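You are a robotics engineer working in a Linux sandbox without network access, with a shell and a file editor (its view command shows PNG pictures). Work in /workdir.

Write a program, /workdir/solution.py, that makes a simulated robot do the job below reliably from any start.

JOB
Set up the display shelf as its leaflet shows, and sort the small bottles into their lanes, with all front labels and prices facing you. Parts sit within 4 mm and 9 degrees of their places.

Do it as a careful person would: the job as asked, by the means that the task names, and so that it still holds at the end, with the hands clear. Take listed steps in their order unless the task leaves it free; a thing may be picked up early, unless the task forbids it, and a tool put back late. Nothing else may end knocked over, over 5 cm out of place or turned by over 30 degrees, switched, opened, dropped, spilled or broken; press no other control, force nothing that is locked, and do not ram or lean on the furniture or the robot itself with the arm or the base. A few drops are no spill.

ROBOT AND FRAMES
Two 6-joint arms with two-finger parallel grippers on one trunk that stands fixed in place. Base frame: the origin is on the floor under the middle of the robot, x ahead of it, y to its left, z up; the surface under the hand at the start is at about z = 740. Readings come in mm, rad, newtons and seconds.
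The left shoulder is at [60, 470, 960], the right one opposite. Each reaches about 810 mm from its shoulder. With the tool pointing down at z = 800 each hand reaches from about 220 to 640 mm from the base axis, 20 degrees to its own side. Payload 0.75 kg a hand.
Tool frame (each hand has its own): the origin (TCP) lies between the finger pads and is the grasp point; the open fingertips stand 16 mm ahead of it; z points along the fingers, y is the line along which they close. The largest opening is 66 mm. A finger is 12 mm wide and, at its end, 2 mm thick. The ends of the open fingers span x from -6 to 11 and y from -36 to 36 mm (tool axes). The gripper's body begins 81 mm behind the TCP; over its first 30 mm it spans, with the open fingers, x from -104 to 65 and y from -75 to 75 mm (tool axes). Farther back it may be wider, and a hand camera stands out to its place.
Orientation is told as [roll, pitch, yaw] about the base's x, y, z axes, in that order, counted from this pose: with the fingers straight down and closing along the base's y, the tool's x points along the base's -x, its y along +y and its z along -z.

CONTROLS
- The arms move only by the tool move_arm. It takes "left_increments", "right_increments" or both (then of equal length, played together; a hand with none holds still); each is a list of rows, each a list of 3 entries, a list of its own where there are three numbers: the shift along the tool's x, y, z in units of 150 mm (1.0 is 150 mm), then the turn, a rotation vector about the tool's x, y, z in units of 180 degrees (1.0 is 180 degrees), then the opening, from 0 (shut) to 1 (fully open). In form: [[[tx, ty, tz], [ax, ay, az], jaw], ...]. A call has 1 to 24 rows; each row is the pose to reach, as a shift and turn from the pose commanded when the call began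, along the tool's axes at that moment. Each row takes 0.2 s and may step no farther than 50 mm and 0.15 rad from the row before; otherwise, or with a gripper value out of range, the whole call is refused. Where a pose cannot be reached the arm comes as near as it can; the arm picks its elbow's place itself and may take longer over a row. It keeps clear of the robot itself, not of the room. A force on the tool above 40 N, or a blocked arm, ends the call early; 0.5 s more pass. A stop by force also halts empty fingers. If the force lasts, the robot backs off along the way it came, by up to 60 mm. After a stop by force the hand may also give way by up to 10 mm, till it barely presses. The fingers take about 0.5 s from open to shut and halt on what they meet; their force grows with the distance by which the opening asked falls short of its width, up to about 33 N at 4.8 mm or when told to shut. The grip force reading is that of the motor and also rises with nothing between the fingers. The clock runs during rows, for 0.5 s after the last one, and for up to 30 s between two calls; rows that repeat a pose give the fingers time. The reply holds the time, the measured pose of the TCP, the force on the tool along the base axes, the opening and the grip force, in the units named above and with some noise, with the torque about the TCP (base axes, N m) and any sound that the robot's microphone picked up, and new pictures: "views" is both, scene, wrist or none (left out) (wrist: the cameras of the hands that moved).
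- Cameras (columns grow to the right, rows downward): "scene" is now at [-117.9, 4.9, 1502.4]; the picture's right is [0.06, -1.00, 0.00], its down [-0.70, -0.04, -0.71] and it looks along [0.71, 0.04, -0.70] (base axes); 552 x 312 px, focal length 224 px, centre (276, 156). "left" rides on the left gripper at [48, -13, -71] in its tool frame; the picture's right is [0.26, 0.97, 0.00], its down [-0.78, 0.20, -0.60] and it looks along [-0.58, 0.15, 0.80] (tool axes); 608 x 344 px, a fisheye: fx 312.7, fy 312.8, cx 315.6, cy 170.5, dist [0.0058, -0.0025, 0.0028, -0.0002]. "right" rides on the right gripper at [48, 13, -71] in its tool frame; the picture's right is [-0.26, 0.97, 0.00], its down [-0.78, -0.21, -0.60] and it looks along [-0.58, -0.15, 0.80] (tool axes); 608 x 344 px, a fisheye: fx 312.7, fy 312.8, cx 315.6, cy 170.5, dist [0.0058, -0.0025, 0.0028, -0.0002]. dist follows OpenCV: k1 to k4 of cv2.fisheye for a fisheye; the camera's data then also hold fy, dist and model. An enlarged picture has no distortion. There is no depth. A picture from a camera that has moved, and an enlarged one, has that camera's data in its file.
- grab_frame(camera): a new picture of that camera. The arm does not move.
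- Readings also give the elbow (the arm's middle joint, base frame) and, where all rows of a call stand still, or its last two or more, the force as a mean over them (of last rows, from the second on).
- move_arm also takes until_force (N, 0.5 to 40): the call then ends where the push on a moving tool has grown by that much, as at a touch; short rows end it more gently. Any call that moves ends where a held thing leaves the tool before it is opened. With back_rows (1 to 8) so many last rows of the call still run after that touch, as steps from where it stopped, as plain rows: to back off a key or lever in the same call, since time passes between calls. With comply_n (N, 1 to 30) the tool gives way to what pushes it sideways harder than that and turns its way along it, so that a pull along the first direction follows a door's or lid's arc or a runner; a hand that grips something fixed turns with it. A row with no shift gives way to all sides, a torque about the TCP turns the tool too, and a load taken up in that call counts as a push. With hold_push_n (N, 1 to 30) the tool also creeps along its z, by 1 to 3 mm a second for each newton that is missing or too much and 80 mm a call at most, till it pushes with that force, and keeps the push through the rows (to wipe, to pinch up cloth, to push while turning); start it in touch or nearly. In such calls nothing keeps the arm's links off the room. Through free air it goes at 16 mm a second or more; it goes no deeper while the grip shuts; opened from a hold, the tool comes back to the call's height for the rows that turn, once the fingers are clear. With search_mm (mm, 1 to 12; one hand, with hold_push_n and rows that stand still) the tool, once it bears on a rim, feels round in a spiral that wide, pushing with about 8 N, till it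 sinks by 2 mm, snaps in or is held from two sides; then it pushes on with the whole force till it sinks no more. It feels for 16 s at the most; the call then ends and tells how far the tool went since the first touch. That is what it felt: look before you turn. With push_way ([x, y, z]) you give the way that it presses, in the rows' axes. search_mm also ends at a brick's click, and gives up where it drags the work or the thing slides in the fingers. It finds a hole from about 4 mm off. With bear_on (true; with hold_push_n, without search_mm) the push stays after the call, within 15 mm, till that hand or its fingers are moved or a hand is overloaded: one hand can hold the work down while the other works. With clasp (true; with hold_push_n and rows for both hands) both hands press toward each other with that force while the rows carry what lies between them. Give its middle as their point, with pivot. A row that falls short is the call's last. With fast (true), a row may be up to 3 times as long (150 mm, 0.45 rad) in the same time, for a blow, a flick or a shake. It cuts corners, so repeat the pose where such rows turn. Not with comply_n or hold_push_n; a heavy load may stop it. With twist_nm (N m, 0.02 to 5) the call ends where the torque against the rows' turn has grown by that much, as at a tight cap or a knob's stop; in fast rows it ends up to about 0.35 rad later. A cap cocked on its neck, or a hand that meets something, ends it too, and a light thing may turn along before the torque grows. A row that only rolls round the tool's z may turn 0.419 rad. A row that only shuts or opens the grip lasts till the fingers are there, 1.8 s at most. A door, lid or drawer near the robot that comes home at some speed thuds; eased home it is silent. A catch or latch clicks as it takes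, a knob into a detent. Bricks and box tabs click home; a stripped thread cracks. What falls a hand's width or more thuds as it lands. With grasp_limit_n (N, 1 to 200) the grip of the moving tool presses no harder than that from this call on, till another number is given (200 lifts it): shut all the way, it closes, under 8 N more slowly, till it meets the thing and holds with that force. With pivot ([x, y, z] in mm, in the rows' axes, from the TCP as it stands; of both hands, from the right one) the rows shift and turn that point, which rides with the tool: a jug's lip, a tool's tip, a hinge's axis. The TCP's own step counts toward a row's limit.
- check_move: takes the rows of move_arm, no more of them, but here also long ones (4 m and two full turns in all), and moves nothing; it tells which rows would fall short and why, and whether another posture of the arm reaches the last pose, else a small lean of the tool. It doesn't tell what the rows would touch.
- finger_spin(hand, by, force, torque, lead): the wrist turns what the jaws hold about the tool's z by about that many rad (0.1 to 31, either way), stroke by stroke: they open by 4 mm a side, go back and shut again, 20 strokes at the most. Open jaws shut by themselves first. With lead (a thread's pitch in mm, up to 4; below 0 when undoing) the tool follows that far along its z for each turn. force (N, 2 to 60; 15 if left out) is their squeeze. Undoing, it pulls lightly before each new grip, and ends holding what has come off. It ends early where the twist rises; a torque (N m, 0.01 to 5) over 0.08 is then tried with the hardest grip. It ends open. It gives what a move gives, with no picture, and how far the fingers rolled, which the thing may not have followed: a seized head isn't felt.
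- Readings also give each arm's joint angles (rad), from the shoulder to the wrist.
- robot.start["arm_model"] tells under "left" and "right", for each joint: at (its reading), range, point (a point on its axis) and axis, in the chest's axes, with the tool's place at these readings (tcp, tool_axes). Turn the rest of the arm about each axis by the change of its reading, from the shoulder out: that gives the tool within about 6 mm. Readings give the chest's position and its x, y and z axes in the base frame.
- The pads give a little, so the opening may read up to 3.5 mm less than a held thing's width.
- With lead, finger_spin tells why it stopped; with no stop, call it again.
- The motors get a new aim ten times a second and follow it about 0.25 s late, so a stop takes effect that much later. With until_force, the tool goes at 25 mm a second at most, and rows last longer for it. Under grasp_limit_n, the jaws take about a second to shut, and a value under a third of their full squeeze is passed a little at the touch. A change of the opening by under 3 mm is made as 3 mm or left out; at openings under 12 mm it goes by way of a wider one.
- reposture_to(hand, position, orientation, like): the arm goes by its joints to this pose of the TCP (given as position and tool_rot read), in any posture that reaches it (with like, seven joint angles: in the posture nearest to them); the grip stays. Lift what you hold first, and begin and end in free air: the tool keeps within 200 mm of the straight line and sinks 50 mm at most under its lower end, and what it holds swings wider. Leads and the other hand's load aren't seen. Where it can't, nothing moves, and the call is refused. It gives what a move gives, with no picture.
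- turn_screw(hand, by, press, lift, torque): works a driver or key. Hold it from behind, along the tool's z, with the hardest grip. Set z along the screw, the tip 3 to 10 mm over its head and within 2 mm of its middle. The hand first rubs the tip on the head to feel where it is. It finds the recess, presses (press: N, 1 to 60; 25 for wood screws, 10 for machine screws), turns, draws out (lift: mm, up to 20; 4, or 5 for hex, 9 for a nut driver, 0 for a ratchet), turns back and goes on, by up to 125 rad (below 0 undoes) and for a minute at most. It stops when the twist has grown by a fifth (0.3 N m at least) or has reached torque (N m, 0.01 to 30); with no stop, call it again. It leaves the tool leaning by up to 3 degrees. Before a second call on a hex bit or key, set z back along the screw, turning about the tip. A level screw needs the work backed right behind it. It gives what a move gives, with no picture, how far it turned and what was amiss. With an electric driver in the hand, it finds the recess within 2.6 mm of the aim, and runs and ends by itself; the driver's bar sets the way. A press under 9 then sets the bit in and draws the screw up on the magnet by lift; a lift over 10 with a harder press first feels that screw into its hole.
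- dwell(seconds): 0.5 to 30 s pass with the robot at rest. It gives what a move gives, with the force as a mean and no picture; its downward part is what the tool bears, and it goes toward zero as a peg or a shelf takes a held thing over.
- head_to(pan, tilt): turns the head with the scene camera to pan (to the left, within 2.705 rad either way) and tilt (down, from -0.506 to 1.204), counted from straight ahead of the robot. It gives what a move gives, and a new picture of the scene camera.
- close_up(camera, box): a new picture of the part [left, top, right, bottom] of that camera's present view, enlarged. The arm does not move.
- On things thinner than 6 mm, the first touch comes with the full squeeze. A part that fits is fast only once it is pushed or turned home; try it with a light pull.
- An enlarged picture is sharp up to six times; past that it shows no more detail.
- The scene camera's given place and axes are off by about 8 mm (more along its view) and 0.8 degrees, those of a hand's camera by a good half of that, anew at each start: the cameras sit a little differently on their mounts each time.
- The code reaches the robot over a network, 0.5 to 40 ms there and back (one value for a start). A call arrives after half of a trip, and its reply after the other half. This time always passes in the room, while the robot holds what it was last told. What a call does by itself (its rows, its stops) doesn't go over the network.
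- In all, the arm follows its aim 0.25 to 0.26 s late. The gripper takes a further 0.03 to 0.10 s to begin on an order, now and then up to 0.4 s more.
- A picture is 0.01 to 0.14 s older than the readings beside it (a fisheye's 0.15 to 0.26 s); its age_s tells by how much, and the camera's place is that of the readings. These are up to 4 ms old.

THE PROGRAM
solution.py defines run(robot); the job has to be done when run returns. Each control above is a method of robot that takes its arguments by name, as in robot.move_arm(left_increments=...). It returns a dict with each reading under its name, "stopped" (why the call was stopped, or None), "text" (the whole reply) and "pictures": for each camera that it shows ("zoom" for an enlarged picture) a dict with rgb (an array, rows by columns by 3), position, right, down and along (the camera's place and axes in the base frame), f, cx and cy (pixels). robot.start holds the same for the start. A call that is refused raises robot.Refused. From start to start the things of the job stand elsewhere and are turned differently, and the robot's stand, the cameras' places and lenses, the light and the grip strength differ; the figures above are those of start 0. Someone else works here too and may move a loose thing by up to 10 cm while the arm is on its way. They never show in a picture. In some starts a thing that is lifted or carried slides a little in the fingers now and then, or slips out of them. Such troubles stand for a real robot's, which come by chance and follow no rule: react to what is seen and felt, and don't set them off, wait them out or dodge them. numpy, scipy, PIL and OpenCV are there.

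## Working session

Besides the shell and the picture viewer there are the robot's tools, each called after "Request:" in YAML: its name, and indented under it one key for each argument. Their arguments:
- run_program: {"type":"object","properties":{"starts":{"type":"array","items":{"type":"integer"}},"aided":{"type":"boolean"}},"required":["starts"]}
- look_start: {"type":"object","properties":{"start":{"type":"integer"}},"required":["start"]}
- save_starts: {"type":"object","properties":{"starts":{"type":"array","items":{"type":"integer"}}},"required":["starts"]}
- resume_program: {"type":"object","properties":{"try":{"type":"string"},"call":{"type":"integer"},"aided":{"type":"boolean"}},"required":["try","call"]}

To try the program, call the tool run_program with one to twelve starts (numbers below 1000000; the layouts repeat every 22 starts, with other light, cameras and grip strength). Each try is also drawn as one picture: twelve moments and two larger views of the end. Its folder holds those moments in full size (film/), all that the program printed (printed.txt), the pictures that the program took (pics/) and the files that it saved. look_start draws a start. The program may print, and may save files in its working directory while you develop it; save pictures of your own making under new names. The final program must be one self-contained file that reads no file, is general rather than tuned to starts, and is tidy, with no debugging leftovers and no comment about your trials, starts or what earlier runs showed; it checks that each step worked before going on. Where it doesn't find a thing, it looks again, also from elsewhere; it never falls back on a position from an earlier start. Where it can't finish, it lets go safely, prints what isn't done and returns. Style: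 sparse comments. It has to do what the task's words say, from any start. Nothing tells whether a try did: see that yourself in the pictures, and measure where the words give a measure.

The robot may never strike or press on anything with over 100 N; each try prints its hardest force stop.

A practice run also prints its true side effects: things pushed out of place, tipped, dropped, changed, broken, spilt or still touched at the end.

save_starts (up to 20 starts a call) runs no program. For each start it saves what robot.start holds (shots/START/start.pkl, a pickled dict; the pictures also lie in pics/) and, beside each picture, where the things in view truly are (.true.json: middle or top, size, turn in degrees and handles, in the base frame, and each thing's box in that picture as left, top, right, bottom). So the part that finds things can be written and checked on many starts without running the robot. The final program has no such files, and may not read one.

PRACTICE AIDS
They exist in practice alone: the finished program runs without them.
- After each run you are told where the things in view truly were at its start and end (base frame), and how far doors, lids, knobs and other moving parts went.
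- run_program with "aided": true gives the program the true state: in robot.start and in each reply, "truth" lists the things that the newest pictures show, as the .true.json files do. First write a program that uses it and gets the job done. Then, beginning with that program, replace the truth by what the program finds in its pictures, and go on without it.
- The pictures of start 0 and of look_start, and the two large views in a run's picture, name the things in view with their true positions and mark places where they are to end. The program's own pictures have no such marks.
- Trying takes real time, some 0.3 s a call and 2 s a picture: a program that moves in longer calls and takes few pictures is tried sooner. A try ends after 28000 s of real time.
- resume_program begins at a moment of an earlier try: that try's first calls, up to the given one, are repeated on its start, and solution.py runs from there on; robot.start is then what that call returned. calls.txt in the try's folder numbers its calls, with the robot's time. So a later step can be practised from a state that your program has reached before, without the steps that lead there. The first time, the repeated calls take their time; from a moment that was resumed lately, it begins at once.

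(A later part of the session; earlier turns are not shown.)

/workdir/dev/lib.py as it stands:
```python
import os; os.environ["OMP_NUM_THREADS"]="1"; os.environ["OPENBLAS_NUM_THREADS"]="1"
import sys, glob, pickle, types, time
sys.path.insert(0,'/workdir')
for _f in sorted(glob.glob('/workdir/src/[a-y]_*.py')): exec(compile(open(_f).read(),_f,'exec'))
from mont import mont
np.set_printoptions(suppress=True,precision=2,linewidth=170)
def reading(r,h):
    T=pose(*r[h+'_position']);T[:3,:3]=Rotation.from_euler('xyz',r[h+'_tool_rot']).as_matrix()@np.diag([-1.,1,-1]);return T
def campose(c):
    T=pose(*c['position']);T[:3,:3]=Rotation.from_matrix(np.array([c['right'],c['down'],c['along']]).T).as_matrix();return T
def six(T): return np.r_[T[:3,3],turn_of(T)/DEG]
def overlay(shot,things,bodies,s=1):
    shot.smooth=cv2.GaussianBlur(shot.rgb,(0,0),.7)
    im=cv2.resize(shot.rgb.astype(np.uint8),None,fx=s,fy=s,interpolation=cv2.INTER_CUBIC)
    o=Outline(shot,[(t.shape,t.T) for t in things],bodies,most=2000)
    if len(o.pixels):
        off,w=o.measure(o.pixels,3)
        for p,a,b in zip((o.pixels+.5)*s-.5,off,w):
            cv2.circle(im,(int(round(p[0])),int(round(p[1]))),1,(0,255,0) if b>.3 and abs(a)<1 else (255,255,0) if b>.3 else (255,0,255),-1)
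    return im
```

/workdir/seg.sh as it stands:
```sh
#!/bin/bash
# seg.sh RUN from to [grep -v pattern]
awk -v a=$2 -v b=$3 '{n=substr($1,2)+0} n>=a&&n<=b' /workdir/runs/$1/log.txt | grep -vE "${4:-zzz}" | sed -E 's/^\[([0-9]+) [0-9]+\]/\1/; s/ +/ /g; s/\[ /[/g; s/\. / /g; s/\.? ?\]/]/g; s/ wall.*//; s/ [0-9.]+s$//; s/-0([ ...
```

```bash
cd /workdir && ./seg.sh 014_start5 762 830 "things" 135
```

```text
762 go left [446 254 898] err [.8 -1.9 3.2] [0 -.6 -.4] w 24.2 F[5.1, -5.4, 12.2]
764 fit scene toilet .75 [-.3 1.6 -.2 .7 .1 0] e [-2.9 10.4 -.1] yaw 0 tilt 1/1
764 fit left toilet .49 [-.1 -.4 .2 -.2 .1 0] e [-2.9 10.2 .2] yaw 0 tilt 1/1
764 fit scene toilet .73 [-.3 1.9 0 1.1 0 -.1] e [-3 10.1 .1] yaw 0 tilt 1/1
764 fit left toilet .48 [-.2 -.6 .3 -.4 .1 -.1] e [-3 10.2 .4] yaw 0 tilt 1/1
764 fit left toilet .52 [-.2 -1.6 .2 -.6 .1 0] e [-2.8 9.1 .3] yaw 0 tilt 1/1
764 fit scene toilet .73 [-.4 2.2 0 .9 .1 -.2] e [-3 9.9 .3] yaw 0 tilt 0/1
764 fit scene toilet .74 [-.6 1.8 .3 1.1 .1 -.2] e [-3.2 10 .3] yaw 0 tilt 1/1
764 fit left toilet .49 [.1 -.4 0 -.4 .1 0] e [-3 10.2 .3] yaw 0 tilt 1/1
764 fit left toilet .51 [.1 -2.4 .6 -.8 -.1 .1] e [-2.8 8.6 .7] yaw 0 tilt 1/1
764 fit scene toilet .75 [-.8 3.3 -.2 1.2 .3 -.3] e [-3 9.9 .5] yaw 0 tilt 1/1
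764 release [1.6 -.7 .6 1.6 -.7 .6] [.5 -.4 -.5]
765 go left [446 252 902] err [.4 -.7 .5] [-.1 -.2 -.3] w 24.2 F[3.5, -3.0, 11.1]
766 grip left 48 48.2 .2 shift [0 -.1 -.1 0 -.1 .1]
767 go left [447 252 956] err [1 -1.2 1.3] [-.3 -.4 0] w 48.2 
769 fit scene toilet .73 [.5 -1.5 0 0 0 -2.1] e [-2.8 9.4 -.4] yaw -2 tilt 0/0
769 fit left toilet .67 [.1 .1 .1 0 0 .4] e [-2.7 9.5 -.3] yaw -2 tilt 0/0
769 fit scene toilet .75 [.1 -.5 0 .4 .2 -1] e [-2.8 9.8 -.4] yaw -1 tilt 1/0
769 fit left toilet .64 [-.1 -.6 .3 -.3 0 -.2] e [-3 9.5 -.2] yaw -1 tilt 0/0
769 fit left toilet .65 [.6 -2.1 .2 -.3 .1 -.2] e [-2.7 9.3 -.2] yaw 0 tilt 0/0
769 fit scene toilet .73 [-.3 .3 0 .2 .1 -.7] e [-2.7 9.4 -.2] yaw -1 tilt 0/0
769 fit scene toilet .75 [0 .2 0 .7 .4 -.4] e [-2.8 10 -.4] yaw -1 tilt 1/0
769 fit left toilet .63 [-.1 -.2 .4 -.1 0 -.1] e [-3 9.9 0] yaw -1 tilt 1/0
769 fit left toilet .66 [.8 -2.5 .5 -.4 -.1 -.4] e [-2.6 9 .1] yaw -1 tilt 0/0
769 fit scene toilet .72 [-.4 .2 -.2 .1 .1 -.5] e [-2.7 9.1 -.1] yaw -1 tilt 0/0
769 DONE toilet [2.2 -2.1 .1 0 0 -2.2] e [-2.7 9.5 -.3] yaw -2 tilt 0/0
769 plan toilet 6.2
769 PICK left toilet [447 241 757 0 0 -2] tool z [.29, -.54, -.79] x [-.37, .7, -.62] at [-1 10 148] room .41
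770 go left [447 250 964] err [-1.2 0 1.8] [-.1 -.1 0] w 48.2 
771 go left [447 251 971] err [.9 .3 -.4] [0 .1 -.2] w 48.2 
771 go left [447 251 971] err [.9 .3 -.4] [0 .1 -.2] w 48.2 
772 go left [447 251 956] err [-1.1 .6 -1.6] [.3 .3 0] w 48.2 
774 fit scene toilet .73 [-.1 .1 0 .1 0 -.2] e [-2.7 9.5 -.3] yaw -2 tilt 0/0
774 fit left toilet .68 [-.3 .2 -.5 -.1 .1 0] e [-2.9 9.8 -.6] yaw -2 tilt 0/0
774 fit scene toilet .73 [-.2 0 0 .1 0 -.5] e [-2.8 9.4 -.3] yaw -2 tilt 0/0
774 fit left toilet .69 [-.3 .2 -.6 -.2 .1 .2] e [-2.9 9.8 -.6] yaw -2 tilt 0/0
774 fit left toilet .74 [-1.2 1.3 .2 0 .2 -.2] e [-3.5 10.8 -.3] yaw -2 tilt 0/0
774 fit scene toilet .73 [.7 -1 -.3 0 .1 0] e [-3.1 10.1 -.6] yaw -2 tilt 0/0
774 fit scene toilet .74 [-.3 .5 0 .2 .1 .1] e [-2.8 9.6 -.3] yaw -2 tilt 0/0
774 fit left toilet .71 [-.5 -.1 -.6 -.2 .2 -.1] e [-2.9 9.9 -.7] yaw -2 tilt 0/0
774 fit left toilet .74 [-1.5 1.7 .2 .2 .4 .1] e [-3.6 11 -.3] yaw -2 tilt 0/0
774 fit scene toilet .74 [.7 -1 -.4 0 .1 .1] e [-3.1 10.2 -.7] yaw -2 tilt 1/0
775 go left [447 251 904] err [.3 -.2 -1.8] [-.1 .3 -.1] w 48.2 
776 grip left 0 23.8 31.1 shift [.2 .6 .1 -.4 .1 -.3]
777 go left [448 251 932] err [2.3 .5 3] [-.1 -.7 0] w 23.8 F[1.5, -.2, -8.2]
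779 fit scene toilet .67 [1.4 .1 -.1 0 -.7 -.9] e [-1.6 10.8 -.9] yaw -3 tilt 1/1
779 fit left toilet .59 [-1.4 -.4 .2 -.1 .3 .5] e [-2.5 10.5 -.5] yaw -2 tilt 1/1
779 fit scene toilet .67 [1.4 .1 -.2 0 -.6 -.9] e [-1.6 10.8 -1] yaw -3 tilt 1/1
779 fit left toilet .6 [-1.5 -.4 .2 -.1 .3 .5] e [-2.6 10.5 -.6] yaw -2 tilt 1/1
779 fit left toilet .64 [-1.6 1.6 -.8 1 .6 .5] e [-2.7 10.9 -1.5] yaw -2 tilt 1/1
779 fit scene toilet .64 [.4 -.2 .7 -.2 -.1 .2] e [-2.6 11 -1] yaw -1 tilt 1/1
779 fit scene toilet .67 [1.6 .2 -.2 0 -.7 -.9] e [-1.6 10.8 -1] yaw -3 tilt 1/1
779 fit left toilet .59 [-1.5 -.5 .3 -.1 .3 .5] e [-2.6 10.6 -.5] yaw -3 tilt 1/1
779 fit left toilet .63 [-.9 -.1 -.2 0 .2 .3] e [-2.7 10.6 -1] yaw -2 tilt 0/1
779 fit scene toilet .64 [.1 .2 .4 .1 .1 .1] e [-2.6 10.7 -.7] yaw -2 tilt 0/1
779 plan toilet 4.7
779 CARRY left toilet [445 243 757 0 0 0]
780 go left [450 252 1085] err [-.4 -.4 3.9] [-.2 -.8 .4] w 23.8 
782 fit scene toilet .77 [0 .5 .6 .3 .1 0] e [-2 10 -.3] yaw -2 tilt 2/1
782 fit left toilet .63 [-.5 0 -.4 -.1 .1 .1] e [-2.1 10 -.6] yaw -2 tilt 1/1
782 fit scene toilet .76 [-.2 .5 .8 .3 .1 0] e [-2.1 9.9 -.2] yaw -2 tilt 2/1
782 fit left toilet .64 [-.4 0 -.7 -.1 .1 .2] e [-2.1 10 -.6] yaw -2 tilt 1/1
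782 fit left toilet .67 [-.9 .9 -.5 .5 .5 .3] e [-2.3 9.9 -1.4] yaw -2 tilt 1/1
782 fit scene toilet .74 [.4 -.3 1 -.2 -.1 0] e [-2.1 10 -.8] yaw -2 tilt 1/1
782 fit scene toilet .77 [-.1 .5 .7 .3 .1 0] e [-2.1 9.9 -.2] yaw -2 tilt 2/1
782 fit left toilet .64 [-.5 0 -.7 -.1 .1 .2] e [-2.1 10 -.6] yaw -2 tilt 1/1
782 fit left toilet .69 [-1 .8 -.4 .5 .5 .4] e [-2.3 9.9 -1.4] yaw -2 tilt 1/1
782 fit scene toilet .74 [.4 -.2 .9 -.2 -.1 0] e [-2.1 10 -.7] yaw -2 tilt 1/1
783 go left [420 243 977] err [-2.2 .8 -1.7] [.1 -.1 .1] w 23.8 
785 fit scene toilet .68 [.4 -.6 0 -.2 -.1 -.2] e [-2.4 10.6 -.7] yaw -3 tilt 0/0
785 fit left toilet .68 [-.5 .3 -.1 .1 .2 .2] e [-2.6 10.7 -.7] yaw -2 tilt 0/0
785 fit scene toilet .67 [.4 -.6 0 -.1 -.1 -.3] e [-2.4 10.6 -.7] yaw -3 tilt 0/0
785 fit left toilet .68 [-.5 .3 -.1 .1 .2 .3] e [-2.6 10.7 -.8] yaw -2 tilt 0/0
785 fit left toilet .69 [-.3 -.2 -.2 0 .2 .2] e [-2.7 10.8 -.9] yaw -2 tilt 1/0
785 fit scene toilet .64 [.1 -.1 .1 0 0 -.1] e [-2.6 10.7 -.8] yaw -2 tilt 1/0
785 fit scene toilet .69 [.7 -.5 -.1 0 -.2 -.5] e [-2.3 10.6 -.8] yaw -3 tilt 0/0
785 fit left toilet .68 [-.8 .1 -.1 0 .3 .4] e [-2.6 10.7 -.8] yaw -3 tilt 0/0
785 fit left toilet .7 [-.3 -.2 -.2 0 .2 .3] e [-2.6 10.8 -.9] yaw -2 tilt 1/0
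785 fit scene toilet .64 [.1 -.1 .1 0 0 -.1] e [-2.6 10.7 -.9] yaw -2 tilt 1/0
785 put
786 go left [440 253 968] err [1 -.4 .6] [-.1 0 -.1] w 23.8 
788 fit scene toilet .76 [-.1 .1 -.2 .1 .1 -.2] e [-2.7 10.2 -1.2] yaw -2 tilt 0/0
788 fit left toilet .67 [.2 0 0 0 0 .1] e [-2.6 10.2 -1.2] yaw -2 tilt 0/0
788 fit scene toilet .75 [.1 .2 -.2 .1 0 -.3] e [-2.6 10.2 -1.3] yaw -2 tilt 0/0
788 fit left toilet .66 [.1 0 0 0 0 .1] e [-2.5 10.2 -1.2] yaw -2 tilt 0/0
788 fit left toilet .66 [.1 .1 .4 -.2 -.2 .1] e [-2.8 10.7 -.7] yaw -2 tilt 0/0
788 fit scene toilet .75 [0 -.1 -.5 .2 .1 -.2] e [-2.6 10.3 -1.1] yaw -2 tilt 0/0
788 fit scene toilet .76 [.5 .2 -.3 .2 -.2 -.6] e [-2.5 10.2 -1.4] yaw -2 tilt 0/0
788 fit left toilet .66 [-.3 -.1 .2 -.1 .1 .2] e [-2.6 10.2 -1.2] yaw -2 tilt 0/0
788 fit left toilet .67 [.1 .1 .2 -.1 -.1 .1] e [-2.7 10.5 -.9] yaw -2 tilt 0/0
788 fit scene toilet .76 [-.1 0 -.3 .2 .1 -.3] e [-2.6 10.3 -1.1] yaw -2 tilt 0/0
789 go left [440 253 922] err [1 -.8 .2] [-.3 -.3 -.2] w 23.8 
790 go left [440 253 922] err [-.4 -.3 .8] [0 -.2 -.1] w 23.8 
792 fit scene toilet .68 [-.4 .4 .2 .2 .2 0] e [-2.3 10.5 -.3] yaw -3 tilt 0/0
792 fit left toilet .61 [.2 -.2 -.2 -.1 -.1 .1] e [-2.1 10.5 -.5] yaw -3 tilt 0/0
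792 fit scene toilet .69 [-.7 .9 .3 .4 .3 .1] e [-2.4 10.7 -.2] yaw -3 tilt 0/0
792 fit left toilet .61 [.1 -.3 -.4 -.1 0 .1] e [-2.2 10.6 -.5] yaw -3 tilt 0/0
792 fit left toilet .61 [0 .1 -.1 .1 0 .1] e [-2.1 10.4 -.6] yaw -3 tilt 0/0
792 fit scene toilet .69 [-.1 0 .1 0 0 -.1] e [-2.1 10.4 -.5] yaw -3 tilt 0/0
792 fit scene toilet .71 [-.2 -1.1 .3 -.5 0 -.3] e [-2.3 10.1 -.2] yaw -3 tilt 1/0
792 fit left toilet .61 [.3 .8 -.2 .3 0 .3] e [-2.1 10.4 -.5] yaw -3 tilt 0/0
792 fit left toilet .61 [-.1 .1 -.1 .1 .1 .2] e [-2.1 10.4 -.6] yaw -3 tilt 0/0
792 fit scene toilet .69 [-.2 0 .1 0 0 -.1] e [-2.1 10.4 -.6] yaw -3 tilt 0/0
793 go left [445 253 919] err [.2 -.8 .1] [-.1 -.1 -.3] w 23.8 
795 fit scene toilet .7 [0 -.3 .1 0 0 -.1] e [-2.5 10.6 -.3] yaw -2 tilt 0/0
795 fit left toilet .6 [0 .1 -.2 .1 0 .1] e [-2.4 10.6 -.5] yaw -2 tilt 0/0
795 fit scene toilet .7 [-.1 -.2 .2 0 .1 -.1] e [-2.5 10.6 -.3] yaw -2 tilt 0/0
795 fit left toilet .6 [0 .1 -.3 0 0 .1] e [-2.4 10.6 -.5] yaw -2 tilt 0/0
795 fit left toilet .6 [-.2 .1 -.2 .1 .1 .1] e [-2.5 10.7 -.6] yaw -2 tilt 0/0
795 fit scene toilet .69 [0 0 0 0 0 0] e [-2.5 10.7 -.6] yaw -2 tilt 0/0
795 fit scene toilet .7 [.2 -.3 .2 0 -.1 -.4] e [-2.4 10.5 -.2] yaw -2 tilt 0/0
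795 fit left toilet .59 [-.1 .2 -.3 0 .1 .3] e [-2.4 10.6 -.5] yaw -2 tilt 0/0
795 fit left toilet .6 [-.2 .1 -.2 .1 .2 .2] e [-2.5 10.7 -.6] yaw -2 tilt 0/0
795 fit scene toilet .68 [0 0 0 0 0 0] e [-2.5 10.7 -.6] yaw -2 tilt 0/0
796 go left [445 253 907] err [0 .1 -.6] [-.1 .1 .1] w 23.8 
798 fit scene toilet .75 [-.7 .7 .3 .3 .3 .2] e [-3.4 10.7 -.6] yaw -2 tilt 0/0
798 fit left toilet .64 [0 .2 -.3 .1 0 .2] e [-3.3 10.8 -.9] yaw -2 tilt 0/0
798 fit scene toilet .76 [-1 1 .4 .5 .4 .2] e [-3.5 10.8 -.4] yaw -2 tilt 1/0
798 fit left toilet .64 [.1 .2 -.5 0 0 .2] e [-3.4 11 -.8] yaw -2 tilt 1/0
798 fit left toilet .64 [-1.1 2.1 -.4 1 .6 .3] e [-3.4 11.2 -1.2] yaw -2 tilt 1/0
798 fit scene toilet .75 [.2 -.4 .4 -.3 -.1 .1] e [-3.4 11.1 -1] yaw -2 tilt 1/0
798 fit scene toilet .75 [-1.1 1 .5 .4 .5 .4] e [-3.6 10.8 -.3] yaw -2 tilt 1/0
798 fit left toilet .65 [.2 .2 -.5 0 0 .2] e [-3.4 11 -.8] yaw -2 tilt 1/0
798 fit left toilet .63 [0 0 0 0 0 .1] e [-3.1 10.4 -.8] yaw -3 tilt 0/0
798 fit scene toilet .73 [-.3 .2 .1 0 .1 0] e [-3.2 10.5 -.8] yaw -3 tilt 0/0
799 go left [445 253 907] err [.2 .6 -.4] [.2 .1 .2] w 23.8 
800 go left [445 253 907] err [-.6 .4 -.8] [.2 0 -.2] w 23.8 
801 go left [445 253 907] err [1.4 .7 1.1] [-.1 0 .3] w 23.8 
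802 go left [445 253 907] err [-1.1 -.5 -.7] [.2 .1 .1] w 23.8 
803 go left [445 253 907] err [-.3 -1.9 1.5] [-.1 .2 -.2] w 23.8 
804 go left [445 253 907] err [-1 -.6 -.6] [-.1 -.1 -.2] w 23.8 
805 go left [445 253 907] err [.3 1.1 .2] [.3 0 0] w 23.8 
806 go left [445 253 900] err [1.4 1.3 2.8] [-.2 -.4 .6] w 23.8 F[-4.4, 2.2, 6.3]
808 fit scene toilet .72 [-1.3 1.6 .1 .7 .5 0] e [-3.6 10.3 -.4] yaw -2 tilt 0/1
808 fit left toilet .7 [0 .4 -.1 .1 0 .1] e [-3.5 10.5 -.5] yaw -2 tilt 1/1
808 fit scene toilet .72 [-1.5 1.9 .1 .8 .6 .1] e [-3.6 10.4 -.4] yaw -2 tilt 1/1
808 fit left toilet .71 [.1 .3 -.2 .1 0 .1] e [-3.5 10.5 -.6] yaw -2 tilt 1/1
808 fit left toilet .7 [-1.4 2.8 -.3 1.2 .6 .1] e [-3.5 10.6 -.7] yaw -2 tilt 1/1
808 fit scene toilet .72 [0 -.4 .2 -.2 0 .1] e [-3.5 10.6 -.6] yaw -2 tilt 1/1
808 fit scene toilet .73 [-1.6 1.8 .1 .8 .6 .1] e [-3.7 10.3 -.4] yaw -2 tilt 1/1
808 fit left toilet .71 [.2 .3 -.3 .1 0 .1] e [-3.5 10.5 -.6] yaw -2 tilt 1/1
808 fit left toilet .7 [-1.4 2.8 -.4 1.3 .7 .1] e [-3.5 10.5 -.8] yaw -2 tilt 1/1
808 fit scene toilet .72 [0 -.3 .3 -.2 -.1 .1] e [-3.5 10.6 -.7] yaw -2 tilt 1/1
809 go left [445 253 920] err [0 -.6 1.6] [-.1 -.2 .1] w 23.8 
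811 fit scene toilet .68 [.1 -.2 0 -.2 -.1 0] e [-2.6 9.9 -.9] yaw -2 tilt 0/1
811 fit left toilet .68 [0 .1 .1 0 0 0] e [-2.6 10 -.9] yaw -2 tilt 0/1
811 fit scene toilet .68 [.3 -.4 0 -.2 -.2 -.1] e [-2.6 9.9 -1] yaw -2 tilt 0/1
811 fit left toilet .68 [-.1 .1 .1 0 0 0] e [-2.6 9.9 -.9] yaw -2 tilt 0/1
811 fit left toilet .67 [-.1 .5 .1 .1 0 0] e [-2.7 10.3 -.8] yaw -2 tilt 0/1
811 fit scene toilet .67 [0 -.4 0 -.1 0 0] e [-2.7 10.1 -.9] yaw -2 tilt 0/1
811 fit scene toilet .7 [1.1 -.5 0 -.3 -.5 -.5] e [-2.3 9.8 -1] yaw -2 tilt 1/1
811 fit left toilet .67 [-.4 -.2 .2 0 .2 .1] e [-2.5 9.7 -.8] yaw -2 tilt 1/1
811 fit left toilet .67 [-.1 .6 .1 .1 0 0] e [-2.7 10.3 -.8] yaw -2 tilt 0/1
811 fit scene toilet .67 [0 -.4 0 -.1 0 .1] e [-2.7 10.1 -.9] yaw -2 tilt 0/1
812 go left [445 253 907] err [.9 .9 .9] [.1 -.1 0] w 23.8 
814 fit scene toilet .71 [-.2 .3 0 .2 .1 .1] e [-3 10.8 -.7] yaw -2 tilt 0/0
814 fit left toilet .7 [-.1 .1 0 .1 0 0] e [-3 10.9 -.6] yaw -2 tilt 0/0
814 fit scene toilet .71 [-.3 .3 0 .2 .1 .1] e [-3 10.8 -.6] yaw -2 tilt 0/0
814 fit left toilet .7 [0 .1 0 0 0 0] e [-3 10.9 -.6] yaw -2 tilt 0/0
814 fit left toilet .69 [-.3 .6 -.4 .5 .3 0] e [-2.8 10.6 -1] yaw -2 tilt 1/0
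814 fit scene toilet .71 [0 0 .3 -.2 -.1 .1] e [-3 10.8 -.7] yaw -2 tilt 0/0
814 fit scene toilet .71 [-.4 .4 .1 .2 .2 .2] e [-3.1 10.9 -.6] yaw -2 tilt 0/0
814 fit left toilet .7 [.1 .1 -.1 0 0 0] e [-3 10.9 -.7] yaw -2 tilt 0/0
814 fit left toilet .69 [-.3 .6 -.4 .5 .3 0] e [-2.8 10.6 -1] yaw -2 tilt 1/0
814 fit scene toilet .71 [0 0 .3 -.2 -.1 .1] e [-3 10.8 -.7] yaw -2 tilt 0/0
815 go left [445 253 907] err [.6 1.2 .2] [.3 .1 0] w 23.8 
816 go left [445 253 907] err [-.8 -.7 -.6] [-.1 -.2 -.4] w 23.8 
817 go left [445 253 907] err [1.5 -.1 1.3] [.2 -.2 .1] w 23.8 
818 go left [445 253 907] err [-.2 -.6 -.3] [-.2 .1 .2] w 23.8 
819 go left [445 253 907] err [-.2 -.7 .2] [-.1 .1 -.1] w 23.8 
820 go left [445 253 907] err [.4 -.7 .5] [-.2 -.2 -.1] w 23.8 
821 go left [445 253 907] err [-.4 -.4 .9] [-.2 -.2 -.1] w 23.8 
822 go left [445 253 900] err [-.1 -.4 2.6] [-.6 .1 .5] w 23.8 F[-.8, .2, 4.7]
824 fit scene toilet .74 [-1 1.6 0 .6 .4 0] e [-3.2 10.3 -.6] yaw -1 tilt 0/0
824 fit left toilet .69 [.1 .2 -.1 .1 0 0] e [-3.1 10.3 -.7] yaw -1 tilt 0/0
824 fit scene toilet .74 [-1.1 1.7 0 .7 .4 0] e [-3.2 10.3 -.6] yaw -1 tilt 0/0
824 fit left toilet .7 [.2 .1 -.1 0 0 0] e [-3.1 10.4 -.7] yaw -1 tilt 0/0
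824 fit left toilet .69 [-.9 2.1 0 .8 .3 -.1] e [-3.2 10.6 -.5] yaw -1 tilt 0/0
824 fit scene toilet .74 [0 -.3 0 0 0 0] e [-3.2 10.4 -.6] yaw -1 tilt 0/0
824 fit scene toilet .74 [-1.1 1.8 0 .8 .4 0] e [-3.2 10.3 -.5] yaw -1 tilt 0/0
824 fit left toilet .69 [.2 .1 -.2 0 0 0] e [-3.1 10.3 -.7] yaw -1 tilt 0/0
824 fit left toilet .69 [-.8 2.2 -.2 .9 .4 -.1] e [-3.1 10.4 -.8] yaw -1 tilt 1/0
824 fit scene toilet .74 [0 -.2 .1 -.1 0 .1] e [-3.1 10.4 -.7] yaw -1 tilt 0/0
824 release [-.8 -.1 -.2 -.8 -.1 -.2] [.1 .4 .5]
825 go left [445 252 902] err [.2 -.1 .3] [-.1 -.1 .3] w 23.8 F[-.5, .0, 5.2]
826 grip left 48 47.8 .0 shift [-.3 -.1 0 0 -.1 .5]
827 go left [445 252 956] err [.4 .9 -.1] [.2 0 .1] w 47.8 
829 fit scene toilet .71 [.7 -.8 0 0 0 -.8] e [-3 9.8 -.4] yaw -2 tilt 0/0
829 fit left toilet .72 [.4 .6 -.1 0 .1 .1] e [-2.5 10.2 -.6] yaw -2 tilt 0/0
829 fit scene toilet .71 [.6 -.4 0 .2 .1 -.4] e [-3 9.9 -.4] yaw -2 tilt 0/0
829 fit left toilet .73 [.1 .4 -.3 0 .3 .1] e [-2.5 10.3 -.8] yaw -1 tilt 0/0
829 fit left toilet .74 [.3 .9 .1 .3 .4 -.2] e [-2.8 11 -.4] yaw -1 tilt 1/0
829 fit scene toilet .71 [.2 -.9 -.6 -.1 0 0] e [-2.5 10.4 -.8] yaw -1 tilt 0/0
829 fit scene toilet .71 [.6 0 0 .4 .1 -.1] e [-3 10 -.5] yaw -1 tilt 0/0
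829 fit left toilet .74 [0 .3 -.5 -.1 .3 0] e [-2.5 10.4 -1.1] yaw -1 tilt 0/0
829 fit left toilet .75 [-.2 2 0 .7 .6 -.1] e [-2.9 11.5 -.4] yaw -1 tilt 1/0
829 fit scene toilet .71 [.6 -1.6 -.7 -.3 -.1 0] e [-2.5 10.6 -1] yaw -1 tilt 1/0
829 DONE toilet [.2 -.4 -.2 0 .1 -.2] e [-2.5 10.2 -.6] yaw -2 tilt 0/0
829 plan bathroom 11.3
829 plan bathroom 11.9
829 plan bathroom None
829 PICK right bathroom [527 -119 744 0 0 -172] tool z [.43, .18, -.88] x [-.82, -.34, -.47] at [0 0 166] room .41
830 go left [250 540 1080] err [-1.4 -1.6 2.9] [.2 -.8 -.3] w 47.8 
```

```bash
cd /workdir && cat dev/snap.py dev/snap2.py
```

```text
from lib import *
KINDS={k.name:k for k in [DIVIDER,GUARD,*TICKETS,*BOTTLES]}
KINDS.update({k.name.split()[0]+' ticket':k for k in TICKETS})
def shape_of(n): return KINDS[n].shape if n in KINDS else stand_shape(*STANDS[n]) if n in STANDS else {'shelf':SHELF,'leaflet':LEAFLET}.get(n,TRAY)
def load(run,i,B=None):
    d=pickle.load(open(f'/workdir/runs/{run}/snap/{i}.pkl','rb'));B=B or Belief()
    s=Shot(dict(rgb=cv2.imread(f'/workdir/runs/{run}/snap/{i}.png')[...,::-1],f=d['f'],cx=d['centre'][0]+.5,cy=d['centre'][1]+.5),Frame(B,d['cam'],spread(.3,.3,.3,.05,.05,.05),name=d['name']))
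    d['th']=[types.SimpleNamespace(name=n,T=T,shape=shape_of(n)) for n,T in d['things']]
    d['rob']=[]
    for side,T,w,bs,held in d['arms']: d['rob']+=[(finger_shape(w),T)]+([] if side==d['name'] else list(zip((PALM,LINK,LINK),bs)))
    return s,d
if __name__=='__main__':
    ims=[];sc=float(sys.argv[2])
    for a in sys.argv[3:]:
        s,d=load(sys.argv[1],int(a.rstrip('r')))
        ims.append(cv2.resize(s.rgb.astype(np.uint8),None,fx=sc,fy=sc,interpolation=cv2.INTER_AREA) if a[-1]=='r' else overlay(s,d['th'],[(t.shape,t.T) for t in d['th']]+d['rob'],sc))
    mont(ims,'/workdir/m.png',min(len(ims),max(1,int(1900/(608*sc)))))
# snap2.py scale half cols run:id ... ; crops round the held (or named) part, overlay only that part
from snap import *
sc,half,cols=float(sys.argv[1]),int(sys.argv[2]),int(sys.argv[3]);ims=[];run=None
for a in sys.argv[4:]:
    if ':' in a: run,a=a.split(':')
    raw=a[-1]=='r'; s,d=load(run,int(a.rstrip('r')))
    held=[h for *_,h in d['arms'] if h is not None]
    if held: t=d['th'][held[0]]
    else:
        H=min((T for _,T,*_ in d['arms']),key=lambda T:T[2,3]); t=min((t for t in d['th'] if t.name in KINDS),key=lambda t:norm(t.T[:2,3]-H[:2,3]))
    im=cv2.resize(s.rgb.astype(np.uint8),None,fx=sc,fy=sc,interpolation=cv2.INTER_CUBIC) if raw else overlay(s,[t],[(t.shape,t.T) for t in d['th']]+d['rob'],sc)
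    c=(s.pixels(apply(inv(s.camera.T)@t.T,t.shape.corners.mean(0)))*sc).astype(int).clip(0,np.array(im.shape[1::-1]))
    ims.append(np.pad(im,((half,half),(half,half),(0,0)))[c[1]:c[1]+2*half,c[0]:c[0]+2*half])
mont(ims,'/workdir/m.png',cols)
```

```bash
cd /workdir && grep DONE runs/014_start5/log.txt | sed -E 's/\[ *[-0-9].*(wall)/\1/2' | awk '{print $1,$2,$4,$5,$(NF-2),$NF}' | tail -22; du -sh runs/014_start5; df -h /workdir | tail -1; ls runs/014_start5; tail -3 runs/014_start5/calls.txt
```

```text
[117 149] divider [ 237 42
[159 197] divider [-0.1 307 48
[200 243] divider [-0.5 379 53
[237 284] front guard 446 56
[322 380] toilet cleaner 627 68
[368 437] toilet cleaner 728 74
[460 538] bathroom cleaner 909 84
[494 585] bathroom cleaner 989 87
[538 634] bleach ticket 1071 91
[581 685] floor cleaner 1167 95
[612 752] toilet cleaner 1273 126
[651 814] toilet cleaner 1384 152
[680 873] toilet cleaner 1479 178
[723 949] toilet cleaner 1598 204
[769 1007] toilet cleaner 1682 213
[829 1076] toilet cleaner 1788 226
[860 1134] bathroom cleaner 1880 248
[907 1225] bathroom cleaner 2032 287
[964 1314] bathroom cleaner 2185 317
315M	runs/014_start5
/dev/vda        252G  3.4G   78G   5% /
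calls.txt
film
film.png
log.txt
pics
printed.txt
snap
solution.py
990 1439.6 s close_up
991 1439.9 s close_up
992 1440.0 s close_up
```

```bash
cd /workdir && ./seg.sh 014_start1 205 250 "things|fit" 150; ./seg.sh 014_start5 915 962 "things|fit" 120
```

```text
206 go left [413 175 818] err [-.6 .1 -1] [0 .1 -.1] w 3.0 
207 go left [413 175 818] err [-1.4 .2 0] [0 .2 -.4] w 3.0 
208 go left [413 175 818] err [.1 -.4 .8] [-.1 0 -.2] w 3.0 
209 go left [413 175 818] err [.9 -.7 1.1] [-.2 -.1 0] w 3.0 
210 go left [413 175 818] err [.2 .8 -.4] [.2 0 .3] w 3.0 
211 go left [413 175 818] err [-.1 -.1 -.1] [-.1 -.1 0] w 3.0 
212 go left [413 175 786] err [.6 -.3 8.2] [-.2 -.2 -.2] w 3.0 F[-8.1, 9.9, 19.3]
213 go left [413 175 782] err [.7 -.3 12] [-.5 -.3 -.4] w 3.0 F[-11.7, 13.5, 26.9]
214 TEXT stopped in row 7 (left hand): the force on the tool passed its limit at 42 N (the readings are from after the stop); the commanded pose is no
214 PRINT Trouble: the left arm stopped: stopped in row 7 (left hand): the force on the tool passed its limit at 42 N (the readings are from after the
215 grip left 0 3.0 26.8 shift [0 .1 0 -.1 0 -.1]
215 plan front guard 5.3
215 CARRY left front guard [413 67 757 0 0 0]
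216 go left [413 175 869] err [1.4 -3 7.4] [-.5 -.8 -.3] w 3.0 
218 SLID [1 -1.5 4.5 -3.6 .4 .5]
219 go left [410 175 861] err [3.2 -1 6.5] [-.5 -1 .1] w 3.0 
221 put
222 go left [411 175 833] err [2.6 -.2 2.6] [-.4 -.4 .4] w 3.0 
223 go left [411 175 833] err [-.1 -.1 1.1] [0 0 -.1] w 3.0 
226 go left [412 175 820] err [.9 -.4 1.3] [-.1 -.5 -.1] w 3.0 
229 go left [413 175 820] err [-.4 .7 -.2] [-.2 -.2 -.2] w 3.0 
230 go left [413 175 820] err [-.2 .7 .2] [0 .1 -.1] w 3.0 
231 go left [413 175 788] err [.2 -1 2.6] [-.1 -.2 -.2] w 3.0 F[-1.1, 1.4, 8.6]
233 release [.9 -1 -.6 -.6 -1 1.1] [-.3 -.2 -.3]
234 go left [413 174 790] err [0 -.1 0] [-.1 0 0] w 3.0 F[-.3, 1.8, 7.7]
235 grip left 18.0 18.1 .1 shift [-.5 .1 -.3 0 -.4 0]
236 go left [413 174 825] err [-.6 -.2 .5] [.2 0 0] w 18.1 
238 DONE front guard [-.7 -1 -.2 0 2.1 .1] e [4.9 1.8 .4] yaw 0 tilt 2/0
238 plan toilet ticket 17.1
238 PICK right toilet ticket [416 -284 748 0 0 -13] tool z [.04, .17, -.98] x [.23, .96, .17] at [0 -5 41] room .42
239 go left [412 174 841] err [.1 -.8 -.6] [0 0 -.1] w 18.1 
240 go left [250 540 1080] err [-1.8 -.1 -.6] [-.3 -1.1 .6] w 18.1 
242 go right [415 -289 839] err [3.6 0 .1] [-.1 0 -.1] w 17.9 
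243 go right [415 -289 824] err [-1.5 -1.6 -1.8] [-.1 0 -.3] w 17.9 
246 go right [415 -289 789] err [.3 .5 -.3] [0 .1 .1] w 17.9 
247 grip right 0 2.9 27.3 shift [0 -.2 .3 0 0 .1]
248 go right [415 -288 819] err [.2 1.1 2.8] [.2 -.1 .2] w 2.9 F[.1, -.1, -4.7]
250 plan toilet ticket 15.5
250 CARRY right toilet ticket [388 28 757 0 0 0]
916 go right [612 -297 907] err [-.2 -.2 -.6] [-.4 -.1 0] w 52.2 
917 grip right 0 27.8 31.6 shift [.1 -.3 0 .1 -.2 .1]
918 go right [612 -297 937] err [0 .6 -1.6] [.5 .3 0] w 27.8 F[3.6, -.9, -7.7]
920 plan bathroom 7.2
920 CARRY right bathroom [493 165 757 0 0 0]
921 go right [612 -296 1131] err [-.8 0 -.3] [.7 .1 .2] w 27.8 
924 go right [468 150 995] err [2.8 -.8 -.1] [.4 .2 0] w 27.8 
926 put
927 go right [488 160 986] err [0 .2 .5] [0 -.1 -.1] w 27.8 
930 go right [488 160 939] err [.4 .1 .6] [0 .2 -.1] w 27.8 
933 go right [493 160 937] err [-1.2 0 .9] [-.2 -.2 0] w 27.8 
936 go right [493 160 924] err [-.6 .1 -3.7] [-.2 .2 0] w 27.8 
937 go right [493 160 924] err [1.1 .1 -.9] [-.2 0 -.3] w 27.8 
940 go right [493 159 924] err [-.5 -1 -3.7] [-.4 -.1 .1] w 27.8 
941 go right [493 159 924] err [-.7 -.1 .2] [.1 -.1 .3] w 27.8 
942 go right [493 159 917] err [1.2 .2 3.8] [.6 -.5 -.1] w 27.8 F[-.2, -.2, 1.7]
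945 go right [492 159 937] err [1.2 1.5 -1.2] [.4 0 0] w 27.8 
946 go right [492 159 937] err [-.2 -.6 -3.8] [-.5 -.1 -.1] w 27.8 
947 go right [492 159 937] err [-1 .3 -1.5] [-.1 .6 0] w 27.8 
948 go right [492 159 937] err [-.6 -.6 1.6] [.1 -.2 -.1] w 27.8 
951 go right [492 159 924] err [-.2 -.2 1.7] [.2 -.2 .1] w 27.8 
954 go right [493 160 924] err [1.1 1.3 3.1] [0 -.2 0] w 27.8 
955 go right [493 160 924] err [.3 -.6 -2.6] [-.3 .2 -.1] w 27.8 
956 go right [493 160 924] err [.4 .1 -.3] [-.1 0 -.1] w 27.8 
957 go right [493 160 917] err [.7 .3 4.2] [.4 -.5 -.1] w 27.8 F[-2.2, -.4, 1.2]
959 release [1.5 1.4 1.3 1.5 1.4 1.3] [.3 -.3 -.2]
960 go right [493 160 921] err [-.1 -.4 -.7] [.4 -.1 .1] w 27.8 F[4.8, 5.0, 3.2]
961 grip right 52 51.8 .1 shift [5.6 .6 .9 -.1 .8 .3]
962 go right [492 159 954] err [-1.3 .3 -1.7] [0 .1 .3] w 51.8 
```

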